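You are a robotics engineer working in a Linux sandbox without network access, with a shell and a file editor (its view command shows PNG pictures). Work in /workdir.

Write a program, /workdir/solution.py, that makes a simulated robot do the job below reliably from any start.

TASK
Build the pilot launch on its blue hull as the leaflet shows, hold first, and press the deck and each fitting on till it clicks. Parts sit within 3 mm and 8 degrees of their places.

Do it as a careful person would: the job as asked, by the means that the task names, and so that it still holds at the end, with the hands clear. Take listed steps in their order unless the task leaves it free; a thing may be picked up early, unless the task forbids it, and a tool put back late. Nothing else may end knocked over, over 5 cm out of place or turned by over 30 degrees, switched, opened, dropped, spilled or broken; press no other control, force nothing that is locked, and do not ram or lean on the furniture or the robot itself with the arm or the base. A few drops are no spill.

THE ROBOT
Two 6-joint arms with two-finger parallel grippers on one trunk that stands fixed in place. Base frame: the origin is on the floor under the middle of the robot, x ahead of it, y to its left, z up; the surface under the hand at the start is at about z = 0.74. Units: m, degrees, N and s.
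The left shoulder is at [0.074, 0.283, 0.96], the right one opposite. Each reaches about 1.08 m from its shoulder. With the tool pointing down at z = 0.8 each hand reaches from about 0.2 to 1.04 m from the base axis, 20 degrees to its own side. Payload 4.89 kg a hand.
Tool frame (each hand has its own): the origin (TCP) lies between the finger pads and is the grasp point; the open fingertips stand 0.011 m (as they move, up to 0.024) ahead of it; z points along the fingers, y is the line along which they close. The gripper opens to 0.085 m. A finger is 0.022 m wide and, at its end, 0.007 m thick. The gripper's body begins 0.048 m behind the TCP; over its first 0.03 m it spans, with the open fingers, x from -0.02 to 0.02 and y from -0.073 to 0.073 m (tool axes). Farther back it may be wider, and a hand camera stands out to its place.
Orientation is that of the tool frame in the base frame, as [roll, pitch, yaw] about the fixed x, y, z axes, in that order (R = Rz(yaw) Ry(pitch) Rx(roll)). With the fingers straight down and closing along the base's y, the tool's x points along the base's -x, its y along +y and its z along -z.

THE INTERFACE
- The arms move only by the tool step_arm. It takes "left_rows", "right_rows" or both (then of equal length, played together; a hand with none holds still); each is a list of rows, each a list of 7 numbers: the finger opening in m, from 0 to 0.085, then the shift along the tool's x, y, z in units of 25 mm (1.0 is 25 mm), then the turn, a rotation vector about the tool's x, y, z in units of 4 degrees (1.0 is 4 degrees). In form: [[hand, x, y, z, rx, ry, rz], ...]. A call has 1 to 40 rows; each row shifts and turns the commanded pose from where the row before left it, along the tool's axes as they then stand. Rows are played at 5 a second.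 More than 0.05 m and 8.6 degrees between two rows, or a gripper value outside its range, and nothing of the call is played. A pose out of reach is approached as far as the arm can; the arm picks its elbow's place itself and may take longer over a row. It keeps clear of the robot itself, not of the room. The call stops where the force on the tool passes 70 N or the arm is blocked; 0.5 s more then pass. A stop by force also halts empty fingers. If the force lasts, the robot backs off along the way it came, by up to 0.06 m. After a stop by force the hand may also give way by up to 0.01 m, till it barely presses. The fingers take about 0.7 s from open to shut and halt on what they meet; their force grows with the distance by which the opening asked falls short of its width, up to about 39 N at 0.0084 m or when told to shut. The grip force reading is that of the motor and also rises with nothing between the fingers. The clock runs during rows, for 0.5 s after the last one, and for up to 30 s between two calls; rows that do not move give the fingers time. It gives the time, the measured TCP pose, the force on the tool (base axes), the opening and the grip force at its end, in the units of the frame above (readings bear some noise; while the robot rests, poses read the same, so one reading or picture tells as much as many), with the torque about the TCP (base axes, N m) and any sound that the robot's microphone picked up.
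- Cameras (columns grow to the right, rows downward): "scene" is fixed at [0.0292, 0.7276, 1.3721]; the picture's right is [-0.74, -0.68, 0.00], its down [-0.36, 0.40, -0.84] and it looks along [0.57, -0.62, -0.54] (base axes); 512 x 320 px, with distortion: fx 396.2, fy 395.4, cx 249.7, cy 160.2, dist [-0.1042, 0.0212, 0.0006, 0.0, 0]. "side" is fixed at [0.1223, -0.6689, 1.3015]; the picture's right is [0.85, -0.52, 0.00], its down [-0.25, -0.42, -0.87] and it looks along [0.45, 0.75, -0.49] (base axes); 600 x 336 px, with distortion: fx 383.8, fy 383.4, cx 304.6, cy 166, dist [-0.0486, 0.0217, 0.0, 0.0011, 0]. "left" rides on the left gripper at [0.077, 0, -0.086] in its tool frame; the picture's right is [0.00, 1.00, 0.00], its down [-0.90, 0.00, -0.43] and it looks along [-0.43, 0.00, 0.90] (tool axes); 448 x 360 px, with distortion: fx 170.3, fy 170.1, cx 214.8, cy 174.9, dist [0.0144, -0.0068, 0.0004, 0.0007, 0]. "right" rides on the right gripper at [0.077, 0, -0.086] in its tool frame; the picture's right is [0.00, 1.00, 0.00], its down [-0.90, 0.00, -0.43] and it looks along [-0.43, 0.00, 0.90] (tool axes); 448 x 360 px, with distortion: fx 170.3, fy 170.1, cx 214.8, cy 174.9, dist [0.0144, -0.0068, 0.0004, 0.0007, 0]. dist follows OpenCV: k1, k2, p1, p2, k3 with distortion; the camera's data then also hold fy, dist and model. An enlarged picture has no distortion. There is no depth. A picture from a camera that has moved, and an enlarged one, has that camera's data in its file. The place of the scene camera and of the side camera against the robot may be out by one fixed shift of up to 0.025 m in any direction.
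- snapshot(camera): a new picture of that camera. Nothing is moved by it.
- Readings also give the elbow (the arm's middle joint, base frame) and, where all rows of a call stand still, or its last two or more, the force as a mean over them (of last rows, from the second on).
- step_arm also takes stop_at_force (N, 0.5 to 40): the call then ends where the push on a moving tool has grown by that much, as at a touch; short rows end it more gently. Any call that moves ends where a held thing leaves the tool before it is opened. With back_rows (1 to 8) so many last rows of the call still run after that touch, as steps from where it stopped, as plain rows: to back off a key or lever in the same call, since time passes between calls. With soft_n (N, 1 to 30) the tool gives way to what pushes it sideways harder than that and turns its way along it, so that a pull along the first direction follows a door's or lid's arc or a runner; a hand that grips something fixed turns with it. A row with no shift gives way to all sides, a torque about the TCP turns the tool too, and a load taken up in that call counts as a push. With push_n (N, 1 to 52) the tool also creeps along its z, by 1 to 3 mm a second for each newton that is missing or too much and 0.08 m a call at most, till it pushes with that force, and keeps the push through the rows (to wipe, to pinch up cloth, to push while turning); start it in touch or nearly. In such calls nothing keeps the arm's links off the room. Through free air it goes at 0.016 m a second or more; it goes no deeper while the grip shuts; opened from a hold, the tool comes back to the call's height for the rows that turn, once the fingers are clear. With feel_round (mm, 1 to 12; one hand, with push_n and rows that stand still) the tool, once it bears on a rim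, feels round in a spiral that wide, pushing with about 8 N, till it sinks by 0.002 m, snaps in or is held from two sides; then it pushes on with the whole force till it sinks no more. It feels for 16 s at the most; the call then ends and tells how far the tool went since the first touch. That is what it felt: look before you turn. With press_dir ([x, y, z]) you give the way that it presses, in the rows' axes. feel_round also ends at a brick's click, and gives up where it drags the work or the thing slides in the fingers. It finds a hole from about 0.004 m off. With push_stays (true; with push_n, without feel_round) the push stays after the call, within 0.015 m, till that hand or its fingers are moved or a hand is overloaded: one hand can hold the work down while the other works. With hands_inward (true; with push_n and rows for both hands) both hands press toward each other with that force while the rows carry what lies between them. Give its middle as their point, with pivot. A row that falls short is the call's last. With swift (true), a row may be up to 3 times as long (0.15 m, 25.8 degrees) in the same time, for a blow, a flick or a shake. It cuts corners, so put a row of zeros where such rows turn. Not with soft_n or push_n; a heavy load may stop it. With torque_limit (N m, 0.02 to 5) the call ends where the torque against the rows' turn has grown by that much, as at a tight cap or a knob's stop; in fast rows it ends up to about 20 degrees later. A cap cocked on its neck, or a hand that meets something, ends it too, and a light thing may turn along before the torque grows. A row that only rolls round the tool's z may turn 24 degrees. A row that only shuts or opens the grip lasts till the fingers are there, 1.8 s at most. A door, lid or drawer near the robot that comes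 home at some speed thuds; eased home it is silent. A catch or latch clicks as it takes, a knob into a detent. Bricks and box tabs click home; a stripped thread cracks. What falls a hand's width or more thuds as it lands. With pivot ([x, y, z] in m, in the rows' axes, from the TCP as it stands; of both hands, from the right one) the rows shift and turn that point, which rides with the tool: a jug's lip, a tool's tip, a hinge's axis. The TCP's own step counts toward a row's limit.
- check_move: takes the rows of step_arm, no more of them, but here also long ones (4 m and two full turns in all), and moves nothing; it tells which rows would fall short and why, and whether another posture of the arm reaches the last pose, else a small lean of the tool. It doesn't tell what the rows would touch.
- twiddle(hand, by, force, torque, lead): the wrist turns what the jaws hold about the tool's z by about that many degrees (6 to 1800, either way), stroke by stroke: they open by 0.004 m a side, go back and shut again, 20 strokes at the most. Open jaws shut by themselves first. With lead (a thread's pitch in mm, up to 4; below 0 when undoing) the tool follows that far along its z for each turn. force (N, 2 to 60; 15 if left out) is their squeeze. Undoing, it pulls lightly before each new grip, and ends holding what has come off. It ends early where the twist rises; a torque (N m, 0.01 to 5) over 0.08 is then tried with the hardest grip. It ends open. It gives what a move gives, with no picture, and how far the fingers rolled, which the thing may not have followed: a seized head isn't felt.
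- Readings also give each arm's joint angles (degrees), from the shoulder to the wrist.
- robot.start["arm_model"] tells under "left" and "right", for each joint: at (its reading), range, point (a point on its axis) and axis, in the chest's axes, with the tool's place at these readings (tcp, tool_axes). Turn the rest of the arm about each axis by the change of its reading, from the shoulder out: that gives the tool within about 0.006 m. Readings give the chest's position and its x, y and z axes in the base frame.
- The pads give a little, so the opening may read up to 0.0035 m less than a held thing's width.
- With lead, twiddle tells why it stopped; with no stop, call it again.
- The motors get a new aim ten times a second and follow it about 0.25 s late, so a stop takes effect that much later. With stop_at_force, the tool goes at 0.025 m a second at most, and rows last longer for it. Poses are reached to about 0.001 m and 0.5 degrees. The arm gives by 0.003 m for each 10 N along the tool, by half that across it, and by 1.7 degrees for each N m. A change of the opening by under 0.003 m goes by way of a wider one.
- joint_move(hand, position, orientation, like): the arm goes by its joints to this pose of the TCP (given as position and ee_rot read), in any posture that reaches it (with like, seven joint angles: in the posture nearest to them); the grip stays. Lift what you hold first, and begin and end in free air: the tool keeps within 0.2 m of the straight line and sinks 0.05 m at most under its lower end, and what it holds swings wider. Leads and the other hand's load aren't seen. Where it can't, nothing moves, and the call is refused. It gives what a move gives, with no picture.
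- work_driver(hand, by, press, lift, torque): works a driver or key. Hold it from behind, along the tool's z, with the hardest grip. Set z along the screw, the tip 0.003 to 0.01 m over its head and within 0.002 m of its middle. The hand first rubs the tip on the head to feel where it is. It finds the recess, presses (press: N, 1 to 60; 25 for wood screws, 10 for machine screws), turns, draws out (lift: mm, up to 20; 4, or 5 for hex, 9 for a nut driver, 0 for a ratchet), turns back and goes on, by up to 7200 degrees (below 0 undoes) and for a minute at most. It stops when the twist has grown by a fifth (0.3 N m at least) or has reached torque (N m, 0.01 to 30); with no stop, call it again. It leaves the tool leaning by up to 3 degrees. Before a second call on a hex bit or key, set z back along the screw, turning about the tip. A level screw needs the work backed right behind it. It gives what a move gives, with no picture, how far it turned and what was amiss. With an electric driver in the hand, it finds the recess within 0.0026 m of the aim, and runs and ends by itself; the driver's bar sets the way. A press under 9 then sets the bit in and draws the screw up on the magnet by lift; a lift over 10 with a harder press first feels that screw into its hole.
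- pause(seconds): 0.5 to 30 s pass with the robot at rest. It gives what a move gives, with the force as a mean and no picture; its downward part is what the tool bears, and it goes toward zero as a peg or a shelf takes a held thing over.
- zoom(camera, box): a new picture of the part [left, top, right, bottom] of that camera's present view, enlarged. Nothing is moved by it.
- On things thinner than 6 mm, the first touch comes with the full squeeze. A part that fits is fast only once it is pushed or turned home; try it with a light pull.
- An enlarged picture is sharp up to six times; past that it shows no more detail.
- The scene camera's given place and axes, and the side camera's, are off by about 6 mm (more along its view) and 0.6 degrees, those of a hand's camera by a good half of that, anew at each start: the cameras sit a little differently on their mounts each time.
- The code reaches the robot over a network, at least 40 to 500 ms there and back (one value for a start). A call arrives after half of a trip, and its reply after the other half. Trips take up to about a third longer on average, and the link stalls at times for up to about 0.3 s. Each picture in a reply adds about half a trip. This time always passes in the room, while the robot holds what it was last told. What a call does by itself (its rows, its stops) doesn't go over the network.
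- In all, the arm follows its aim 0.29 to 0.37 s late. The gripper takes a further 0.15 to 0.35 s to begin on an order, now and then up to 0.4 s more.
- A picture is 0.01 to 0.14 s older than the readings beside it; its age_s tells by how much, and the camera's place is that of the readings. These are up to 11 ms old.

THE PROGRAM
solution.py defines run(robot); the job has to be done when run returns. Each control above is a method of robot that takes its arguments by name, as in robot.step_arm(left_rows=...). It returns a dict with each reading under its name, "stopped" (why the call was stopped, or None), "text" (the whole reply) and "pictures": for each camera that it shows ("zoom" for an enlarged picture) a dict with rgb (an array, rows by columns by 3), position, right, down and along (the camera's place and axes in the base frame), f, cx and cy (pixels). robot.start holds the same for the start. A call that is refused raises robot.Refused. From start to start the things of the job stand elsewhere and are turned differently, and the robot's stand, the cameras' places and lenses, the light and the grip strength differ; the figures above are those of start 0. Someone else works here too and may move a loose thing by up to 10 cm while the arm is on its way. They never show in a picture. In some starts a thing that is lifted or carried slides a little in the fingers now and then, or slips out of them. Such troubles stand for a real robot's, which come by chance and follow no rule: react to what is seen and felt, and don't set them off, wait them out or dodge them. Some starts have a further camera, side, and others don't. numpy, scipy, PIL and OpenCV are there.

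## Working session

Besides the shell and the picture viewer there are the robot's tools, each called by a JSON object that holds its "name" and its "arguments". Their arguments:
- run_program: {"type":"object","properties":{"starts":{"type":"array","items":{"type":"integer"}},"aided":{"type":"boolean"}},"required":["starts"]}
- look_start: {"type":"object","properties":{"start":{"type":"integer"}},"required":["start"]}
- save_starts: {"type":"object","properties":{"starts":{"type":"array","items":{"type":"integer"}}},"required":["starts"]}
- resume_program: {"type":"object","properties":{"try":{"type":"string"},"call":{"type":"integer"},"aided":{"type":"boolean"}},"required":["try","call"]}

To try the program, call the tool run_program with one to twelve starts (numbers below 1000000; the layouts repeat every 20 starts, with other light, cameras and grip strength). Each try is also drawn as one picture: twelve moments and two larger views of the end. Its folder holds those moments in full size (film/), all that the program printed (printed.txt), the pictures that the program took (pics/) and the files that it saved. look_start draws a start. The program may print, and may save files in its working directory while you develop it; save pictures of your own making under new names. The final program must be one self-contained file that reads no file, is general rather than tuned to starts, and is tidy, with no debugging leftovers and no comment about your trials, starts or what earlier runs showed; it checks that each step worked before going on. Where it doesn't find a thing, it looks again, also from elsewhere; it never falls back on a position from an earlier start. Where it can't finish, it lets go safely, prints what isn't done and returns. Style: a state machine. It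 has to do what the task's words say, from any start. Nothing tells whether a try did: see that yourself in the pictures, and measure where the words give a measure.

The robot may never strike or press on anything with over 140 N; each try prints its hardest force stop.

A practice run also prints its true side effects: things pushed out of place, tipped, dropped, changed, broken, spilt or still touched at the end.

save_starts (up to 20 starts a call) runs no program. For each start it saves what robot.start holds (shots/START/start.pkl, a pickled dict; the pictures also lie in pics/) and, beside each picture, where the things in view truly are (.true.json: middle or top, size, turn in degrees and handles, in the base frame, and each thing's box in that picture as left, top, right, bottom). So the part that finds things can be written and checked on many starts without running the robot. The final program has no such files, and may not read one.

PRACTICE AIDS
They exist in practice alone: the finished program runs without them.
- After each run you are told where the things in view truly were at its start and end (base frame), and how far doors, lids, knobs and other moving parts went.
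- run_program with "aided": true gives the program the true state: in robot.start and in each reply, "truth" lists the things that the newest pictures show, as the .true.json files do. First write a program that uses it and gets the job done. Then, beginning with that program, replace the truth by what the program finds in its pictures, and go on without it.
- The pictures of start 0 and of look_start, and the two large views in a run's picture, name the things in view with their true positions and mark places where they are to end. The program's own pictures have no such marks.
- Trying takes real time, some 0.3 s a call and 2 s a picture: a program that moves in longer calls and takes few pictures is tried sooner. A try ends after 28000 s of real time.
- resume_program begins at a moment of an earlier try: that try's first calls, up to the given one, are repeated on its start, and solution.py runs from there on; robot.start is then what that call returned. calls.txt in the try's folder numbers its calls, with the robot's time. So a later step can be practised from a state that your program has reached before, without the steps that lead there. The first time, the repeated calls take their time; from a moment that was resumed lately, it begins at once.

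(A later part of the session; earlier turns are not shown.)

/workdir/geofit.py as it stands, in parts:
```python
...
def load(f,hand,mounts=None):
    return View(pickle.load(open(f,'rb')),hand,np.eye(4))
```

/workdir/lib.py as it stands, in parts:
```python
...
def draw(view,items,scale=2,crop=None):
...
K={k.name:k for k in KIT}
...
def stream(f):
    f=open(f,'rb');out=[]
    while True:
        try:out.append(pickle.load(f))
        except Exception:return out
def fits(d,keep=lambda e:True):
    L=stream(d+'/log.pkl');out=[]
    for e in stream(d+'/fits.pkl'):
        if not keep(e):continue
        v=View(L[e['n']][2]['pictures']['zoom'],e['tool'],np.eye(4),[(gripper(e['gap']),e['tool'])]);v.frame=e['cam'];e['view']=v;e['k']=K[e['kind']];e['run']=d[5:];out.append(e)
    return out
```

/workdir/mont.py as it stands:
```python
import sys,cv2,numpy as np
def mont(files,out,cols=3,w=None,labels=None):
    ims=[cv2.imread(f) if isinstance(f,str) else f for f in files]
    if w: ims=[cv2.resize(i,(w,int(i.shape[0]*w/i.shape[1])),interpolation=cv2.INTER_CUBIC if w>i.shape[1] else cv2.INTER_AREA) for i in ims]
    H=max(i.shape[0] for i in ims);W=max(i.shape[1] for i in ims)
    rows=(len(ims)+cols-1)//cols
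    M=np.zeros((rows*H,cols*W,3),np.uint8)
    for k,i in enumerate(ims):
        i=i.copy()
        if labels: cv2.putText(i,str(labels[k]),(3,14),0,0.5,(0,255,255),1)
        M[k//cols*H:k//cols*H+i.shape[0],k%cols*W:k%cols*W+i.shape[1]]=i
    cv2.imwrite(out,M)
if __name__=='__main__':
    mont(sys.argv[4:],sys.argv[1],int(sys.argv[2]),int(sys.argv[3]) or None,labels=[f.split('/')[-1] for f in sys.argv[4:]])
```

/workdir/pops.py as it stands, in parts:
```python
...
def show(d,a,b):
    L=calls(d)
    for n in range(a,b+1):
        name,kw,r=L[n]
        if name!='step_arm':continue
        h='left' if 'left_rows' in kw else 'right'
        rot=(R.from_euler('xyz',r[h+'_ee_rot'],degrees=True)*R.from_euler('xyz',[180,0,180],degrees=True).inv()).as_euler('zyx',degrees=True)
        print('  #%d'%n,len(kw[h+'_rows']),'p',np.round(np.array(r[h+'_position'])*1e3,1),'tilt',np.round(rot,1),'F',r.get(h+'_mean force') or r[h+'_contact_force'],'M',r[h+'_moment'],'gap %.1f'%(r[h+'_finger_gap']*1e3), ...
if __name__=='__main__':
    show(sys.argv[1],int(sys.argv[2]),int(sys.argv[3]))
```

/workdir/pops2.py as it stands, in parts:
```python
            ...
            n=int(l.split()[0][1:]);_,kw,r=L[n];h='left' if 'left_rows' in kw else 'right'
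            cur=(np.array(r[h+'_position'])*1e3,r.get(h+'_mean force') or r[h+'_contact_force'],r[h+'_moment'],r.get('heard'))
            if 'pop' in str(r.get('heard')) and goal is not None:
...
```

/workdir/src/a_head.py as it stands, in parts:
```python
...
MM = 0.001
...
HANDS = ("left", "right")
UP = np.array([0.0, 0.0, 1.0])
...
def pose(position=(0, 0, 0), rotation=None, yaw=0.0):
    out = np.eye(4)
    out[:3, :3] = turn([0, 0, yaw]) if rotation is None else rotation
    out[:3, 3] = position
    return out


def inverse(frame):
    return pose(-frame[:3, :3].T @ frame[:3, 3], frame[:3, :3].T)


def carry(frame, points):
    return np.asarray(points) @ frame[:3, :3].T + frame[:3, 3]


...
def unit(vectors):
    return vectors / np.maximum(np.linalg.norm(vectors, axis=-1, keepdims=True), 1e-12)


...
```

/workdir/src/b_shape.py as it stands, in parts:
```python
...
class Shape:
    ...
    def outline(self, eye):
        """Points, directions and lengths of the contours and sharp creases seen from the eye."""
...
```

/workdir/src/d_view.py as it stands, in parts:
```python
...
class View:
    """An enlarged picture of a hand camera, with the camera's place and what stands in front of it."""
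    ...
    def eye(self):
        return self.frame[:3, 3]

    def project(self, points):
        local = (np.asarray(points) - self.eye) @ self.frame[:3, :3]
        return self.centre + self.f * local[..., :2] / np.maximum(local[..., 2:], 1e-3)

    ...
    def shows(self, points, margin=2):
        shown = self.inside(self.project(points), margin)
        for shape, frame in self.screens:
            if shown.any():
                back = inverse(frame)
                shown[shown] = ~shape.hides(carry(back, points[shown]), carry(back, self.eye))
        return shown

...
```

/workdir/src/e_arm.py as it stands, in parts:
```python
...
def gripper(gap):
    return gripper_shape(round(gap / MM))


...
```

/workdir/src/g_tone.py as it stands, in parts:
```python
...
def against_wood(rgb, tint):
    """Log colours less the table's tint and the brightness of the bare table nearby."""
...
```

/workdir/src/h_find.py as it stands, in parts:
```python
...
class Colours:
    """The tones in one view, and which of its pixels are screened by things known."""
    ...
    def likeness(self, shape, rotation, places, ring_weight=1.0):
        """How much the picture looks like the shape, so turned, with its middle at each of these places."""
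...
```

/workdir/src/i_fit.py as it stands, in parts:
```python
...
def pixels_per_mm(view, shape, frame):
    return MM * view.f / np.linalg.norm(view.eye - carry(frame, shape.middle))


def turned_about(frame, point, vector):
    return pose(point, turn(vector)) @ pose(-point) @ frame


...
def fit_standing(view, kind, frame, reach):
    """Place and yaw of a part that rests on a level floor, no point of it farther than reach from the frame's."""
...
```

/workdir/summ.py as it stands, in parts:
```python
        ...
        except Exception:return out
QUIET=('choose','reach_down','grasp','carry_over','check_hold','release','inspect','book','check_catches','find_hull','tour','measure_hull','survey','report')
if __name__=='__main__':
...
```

View /workdir/pics/a.png

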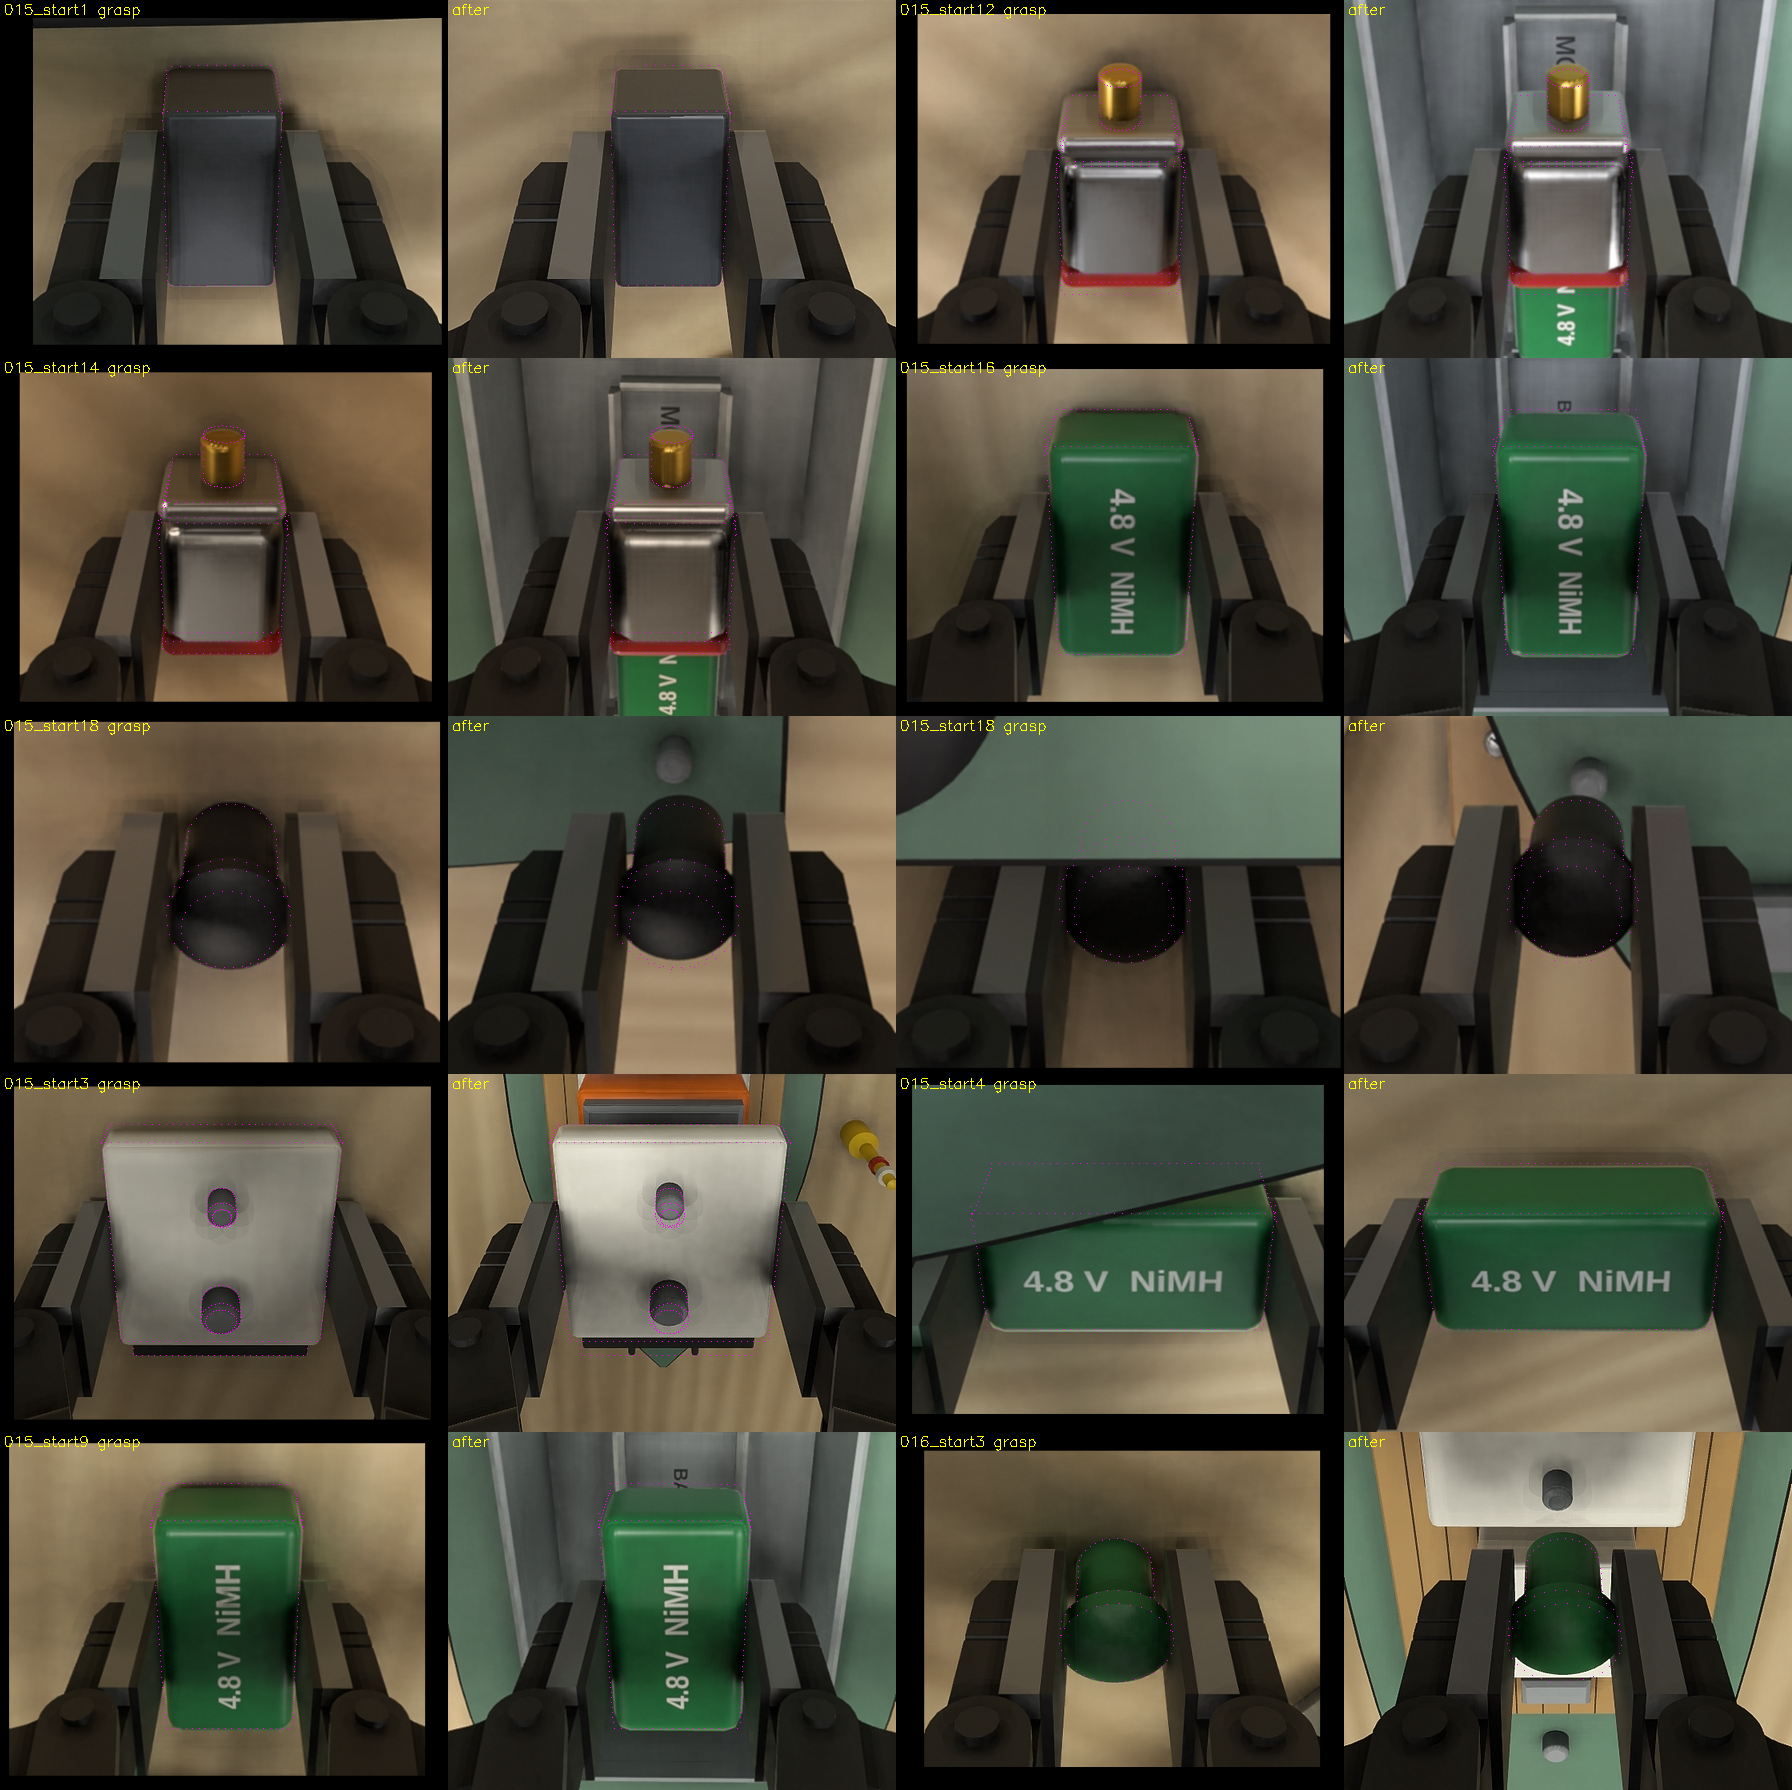

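```bash
cd /workdir && cat > t12.py <<'EOF'
from lib import *
def steepness(view,per_mm):
    across,down=(cv2.Sobel(view.smooth,-1,dx,1-dx,ksize=1)/2 for dx in(1,0))
    g=(across**2+down**2).sum(2)
    return cv2.GaussianBlur(g/(g+0.03**2),(0,0),0.15*per_mm)
def slide_between(before,after,shape,frame):
    points,pixels,normals,_=before.outline(shape,frame)
    across=normals@before.frame[:3,:2].T
    band=points[:,None]+np.arange(-1.5,1.6,0.3)[:,None]*MM*across[:,None]
    band=band.reshape(-1,3)
    per=pixels_per_mm(before,shape,frame)
    a=cv2.remap(steepness(before,per),before.project(band[None]).astype(np.float32),None,cv2.INTER_LINEAR)[0]
    slides=np.arange(-3,12,0.25)*MM
    moved=carry(after.tool@inverse(before.tool),band)-slides[:,None,None]*UP
    b=cv2.remap(steepness(after,per),after.project(moved).astype(np.float32),None,cv2.INTER_LINEAR)
    c=unit(b-b.mean(1,keepdims=True))@unit(a-a.mean())
    return slides[c.argmax()],c.max(),c[np.abs(slides-slides[c.argmax()])>1.5*MM].max()
rows=pickle.load(open('pairs.pkl','rb'))
def view(e):
    v=View(e['pic'],e['tool'],np.eye(4),[(gripper(e['gap']),e['tool'])]);v.frame=e['cam'];return v
from collections import defaultdict
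R=defaultdict(list)
for a,b in rows:
    k=K[a['kind']];s,c,c2=slide_between(view(a),view(b),k.shape,a['tool']@inverse(b['tool'])@b['frame'])
    R[k.name].append((s*1e3,c,c2))
    dz=(carry(b['out'][0],k.shape.middle)-carry(b['frame'],k.shape.middle))[2]*1e3
    if abs(s)>.6e-3 or c<.6:print(a['run'],a['n'],k.name,'slide %.2f corr %.2f next %.2f old %.1f'%(s*1e3,c,c2,-dz))
for k,v in R.items():v=np.array(v);print(k,len(v),'corr min %.2f med %.2f, next max %.2f'%(v[:,1].min(),np.median(v[:,1]),v[:,2].max()))
EOF
python3 t12.py; cat > t13.py <<'EOF'
from lib import *
import glob
from collections import defaultdict
R=defaultdict(list)
for d in sorted(glob.glob('runs/01[56]_start*')):
    for e in fits(d,lambda e:e['fn']=='pinpoint' and e['out'] and K[e['kind']].period==360):
        k=e['k'];v=e['view'];C=Colours(v,e['tint']);f=e['out'][0]
        m=fit_standing(v,k,f,.001);o=fit_standing(v,k,turned_about(f,carry(f,k.shape.solids[0].corners.mean(0)),180*UP),.002)
        l=[C.likeness(k.shape,x.frame[:3,:3],carry(x.frame,[k.shape.middle]),0)[0] for x in(m,o)]
        R[k.name].append('%s met %.2f/%.2f sup %.0f/%.0f like %.2f/%.2f'%(d[5:],m.met,o.met,m.support,o.support,*l))
for k,v in R.items():
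    print(k)
    for x in v:
        n=[float(t) for t in __import__('re').findall(r'-?\d+\.?\d*',x.split(' ',1)[1])]
        if k=='roof' or n[0]-n[1]<.1 or n[4]-n[5]<.03:print('  ',x)
EOF
python3 t13.py
```

```text
015_start1 281 towing post slide -0.50 corr 0.52 next 0.44 old -0.5
015_start11 161 servo slide 3.50 corr 0.71 next 0.31 old 3.4
015_start11 313 towing post slide 0.00 corr 0.29 next 0.22 old 0.1
015_start12 292 towing post slide 0.00 corr 0.59 next 0.33 old 0.0
015_start12 570 radar dome slide -3.00 corr 0.18 next 0.14 old -1.1
015_start14 254 bollard slide 0.25 corr 0.44 next 0.40 old 0.1
015_start16 157 battery slide -0.25 corr 0.59 next 0.40 old -2.4
015_start18 198 bollard slide 2.00 corr 0.83 next 0.35 old 2.0
015_start18 214 bollard slide 1.25 corr 0.37 next 0.19 old 1.4
015_start18 263 towing post slide 0.00 corr 0.52 next 0.31 old -0.0
015_start3 253 towing post slide 0.00 corr 0.57 next 0.32 old 0.1
015_start3 356 wheelhouse slide 3.50 corr 0.79 next 0.38 old 3.4
015_start3 377 roof slide 2.50 corr 0.82 next 0.30 old 2.2
015_start4 117 battery slide 0.00 corr 0.46 next 0.30 old -1.3
015_start9 179 battery slide 1.25 corr 0.66 next 0.46 old -0.8
015_start9 348 bollard slide -0.50 corr 0.57 next 0.35 old -0.4
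015_start9 378 towing post slide 0.00 corr 0.54 next 0.24 old 0.0
016_start3 127 vent slide 1.50 corr 0.65 next 0.42 old 1.7
trim weight 13 corr min 0.69 med 0.75, next max 0.43
battery 18 corr min 0.46 med 0.68, next max 0.53
motor 11 corr min 0.69 med 0.73, next max 0.41
servo 13 corr min 0.71 med 0.81, next max 0.88
deck 16 corr min 0.67 med 0.77, next max 0.50
bollard 40 corr min 0.37 med 0.77, next max 0.53
winch 9 corr min 0.71 med 0.73, next max 0.50
towing post 9 corr min 0.29 med 0.57, next max 0.44
life raft 15 corr min 0.76 med 0.84, next max 0.61
cabin 15 corr min 0.72 med 0.78, next max 0.42
smoke stack 14 corr min 0.83 med 0.90, next max 0.40
vent 14 corr min 0.65 med 0.73, next max 0.50
wheelhouse 14 corr min 0.79 med 0.84, next max 0.46
roof 15 corr min 0.74 med 0.82, next max 0.46
radar dome 16 corr min 0.18 med 0.71, next max 0.43
mast 14 corr min 0.63 med 0.71, next max 0.47
motor
   015_start12 met 0.51/0.48 sup 31/22 like 0.61/0.43
   015_start18 met 0.60/0.58 sup 56/49 like 0.64/0.49
   015_start18 met 0.56/0.50 sup 43/30 like 0.73/0.44
   015_start5 met 0.55/0.49 sup 41/26 like 0.70/0.42
   015_start8 met 0.58/0.48 sup 48/25 like 0.68/0.42
   015_start9 met 0.59/0.51 sup 56/29 like 0.64/0.45
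deck
cabin
wheelhouse
   015_start1 met 0.92/0.91 sup 379/316 like 0.64/0.66
   015_start11 met 0.86/0.76 sup 286/259 like 0.67/0.61
   015_start12 met 0.87/0.83 sup 336/270 like 0.62/0.64
   015_start16 met 0.82/0.72 sup 261/232 like 0.67/0.60
   015_start3 met 0.88/0.85 sup 343/280 like 0.63/0.61
   015_start4 met 0.82/0.72 sup 263/235 like 0.71/0.64
   015_start8 met 0.85/0.75 sup 279/255 like 0.66/0.59
   015_start9 met 0.82/0.72 sup 262/229 like 0.65/0.60
   016_start1 met 0.91/0.90 sup 372/312 like 0.65/0.65
   016_start16 met 0.82/0.72 sup 263/230 like 0.68/0.61
   016_start17 met 0.87/0.77 sup 295/265 like 0.68/0.61
   016_start3 met 0.88/0.86 sup 349/286 like 0.62/0.62
   016_start4 met 0.83/0.73 sup 267/235 like 0.68/0.61
   016_start8 met 0.84/0.74 sup 276/244 like 0.66/0.59
roof
   015_start1 met 0.68/0.41 sup 120/7 like 0.92/0.83
   015_start11 met 0.68/0.58 sup 135/75 like 0.90/0.78
   015_start12 met 0.67/0.55 sup 117/71 like 0.89/0.80
   015_start12 met 0.75/0.51 sup 151/55 like 0.88/0.81
   015_start12 met 0.72/0.53 sup 138/61 like 0.88/0.81
   015_start16 met 0.65/0.57 sup 119/74 like 0.93/0.77
   015_start3 met 0.75/0.55 sup 148/74 like 0.92/0.83
   015_start4 met 0.45/0.56 sup 25/68 like 0.89/0.77
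   015_start8 met 0.66/0.58 sup 109/86 like 0.76/0.90
   015_start8 met 0.75/0.65 sup 168/106 like 0.95/0.76
   015_start9 met 0.65/0.56 sup 121/70 like 0.89/0.78
   016_start1 met 0.66/0.40 sup 111/1 like 0.90/0.83
   016_start16 met 0.56/0.58 sup 75/75 like 0.89/0.78
   016_start17 met 0.65/0.56 sup 120/70 like 0.91/0.77
   016_start3 met 0.65/0.52 sup 108/60 like 0.91/0.83
   016_start4 met 0.58/0.57 sup 87/71 like 0.90/0.76
   016_start8 met 0.66/0.59 sup 108/90 like 0.76/0.91
```

```bash
cd /workdir && cat > t14.py <<'EOF'
from lib import *
import glob
def logview(d,L,n,hand,mount):
    pic=L[n][2]['pictures']['zoom']
    m=n
    while L[m][0]!='step_arm':m-=1
    r=L[m][2];tool=pose(r[hand+'_position'],Rotation.from_euler('xyz',r[hand+'_ee_rot'],degrees=True).as_matrix())
    return View(pic,tool,mount,[(gripper(r[hand+'_finger_gap']),tool)])
if __name__=='__main__':
  for d in sorted(glob.glob('runs/015_start*'))[:8]:
    L=stream(d+'/log.pkl');S=stream(d+'/states.pkl')[-1];hull,mounts,_=pickle.load(open(d+'/cal.pkl','rb'))
    out={}
    for n in range(20,80):
        if L[n][0]!='zoom':continue
        h=L[n][1]['camera'];i=HANDS.index(h);v=logview(d,L,n,h,mounts[i]);c=against_wood(v.rgb,S['tints'][i])
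        for name,pts in(('mint',[(x,y,70) for x in range(-110,100,10) for y in(-50,50)]+[(-155,0,70),(110,0,70),(175,0,70)]),('hold',[(x,y,36) for x in range(-80,80,10) for y in(-25,25)])):
            P=carry(hull,np.array(pts)*MM);ok=v.shows(P);px=v.project(P[ok]).round().astype(int)
            out.setdefault(name,[]).append(c[px[:,1],px[:,0]])
    print(d,*[(k,np.percentile(np.vstack(x),[5,50,95],axis=0).round(2).tolist()) for k,x in out.items()])
  ims=[]
  for d,kinds in(('runs/016_start3',('roof','radar dome','vent','mast')),('runs/016_start16',('roof','radar dome','vent','mast'))):
    for e in fits(d,lambda e:e['kind'] in kinds and e['state']=='reach_down'):ims.append(draw(e['view'],[(e['k'].shape,e['out'][0])],2,crop=560))
  mont(ims,'pics/a.png',4,w=460)
EOF
python3 t14.py
```

```text
runs/015_start1 ('mint', [[-0.34, 0.06, -0.25], [-0.32, 0.07, -0.13], [-0.29, 0.09, 0.03]]) ('hold', [[-0.15, 0.2, -0.2], [-0.14, 0.21, -0.01], [-0.13, 0.22, 0.25]])
runs/015_start11 ('mint', [[-0.35, 0.05, -0.22], [-0.33, 0.07, -0.09], [-0.3, 0.08, 0.05]]) ('hold', [[-0.16, 0.19, -0.22], [-0.14, 0.2, -0.01], [-0.14, 0.22, 0.16]])
runs/015_start12 ('mint', [[-0.34, 0.05, -0.2], [-0.31, 0.07, -0.08], [-0.29, 0.09, 0.07]]) ('hold', [[-0.15, 0.19, -0.2], [-0.14, 0.2, -0.03], [-0.13, 0.21, 0.28]])
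runs/015_start14 ('mint', [[-0.35, 0.05, -0.22], [-0.33, 0.07, -0.1], [-0.3, 0.1, 0.08]]) ('hold', [[-0.17, 0.2, -0.22], [-0.14, 0.21, -0.03], [-0.14, 0.24, 0.31]])
runs/015_start16 ('mint', [[-0.34, 0.06, -0.22], [-0.32, 0.07, -0.1], [-0.29, 0.09, 0.06]]) ('hold', [[-0.16, 0.2, -0.23], [-0.14, 0.2, -0.0], [-0.13, 0.22, 0.24]])
runs/015_start18 ('mint', [[-0.35, 0.05, -0.21], [-0.32, 0.07, -0.1], [-0.3, 0.09, 0.06]]) ('hold', [[-0.15, 0.2, -0.24], [-0.14, 0.21, -0.04], [-0.13, 0.22, 0.22]])
runs/015_start2 ('mint', [[-0.35, 0.06, -0.2], [-0.33, 0.08, -0.07], [-0.3, 0.09, 0.09]]) ('hold', [[-0.16, 0.2, -0.27], [-0.15, 0.21, 0.01], [-0.14, 0.22, 0.25]])
runs/015_start3 ('mint', [[-0.35, 0.06, -0.22], [-0.33, 0.08, -0.08], [-0.31, 0.09, 0.08]]) ('hold', [[-0.16, 0.21, -0.17], [-0.14, 0.22, 0.01], [-0.14, 0.23, 0.37]])
```

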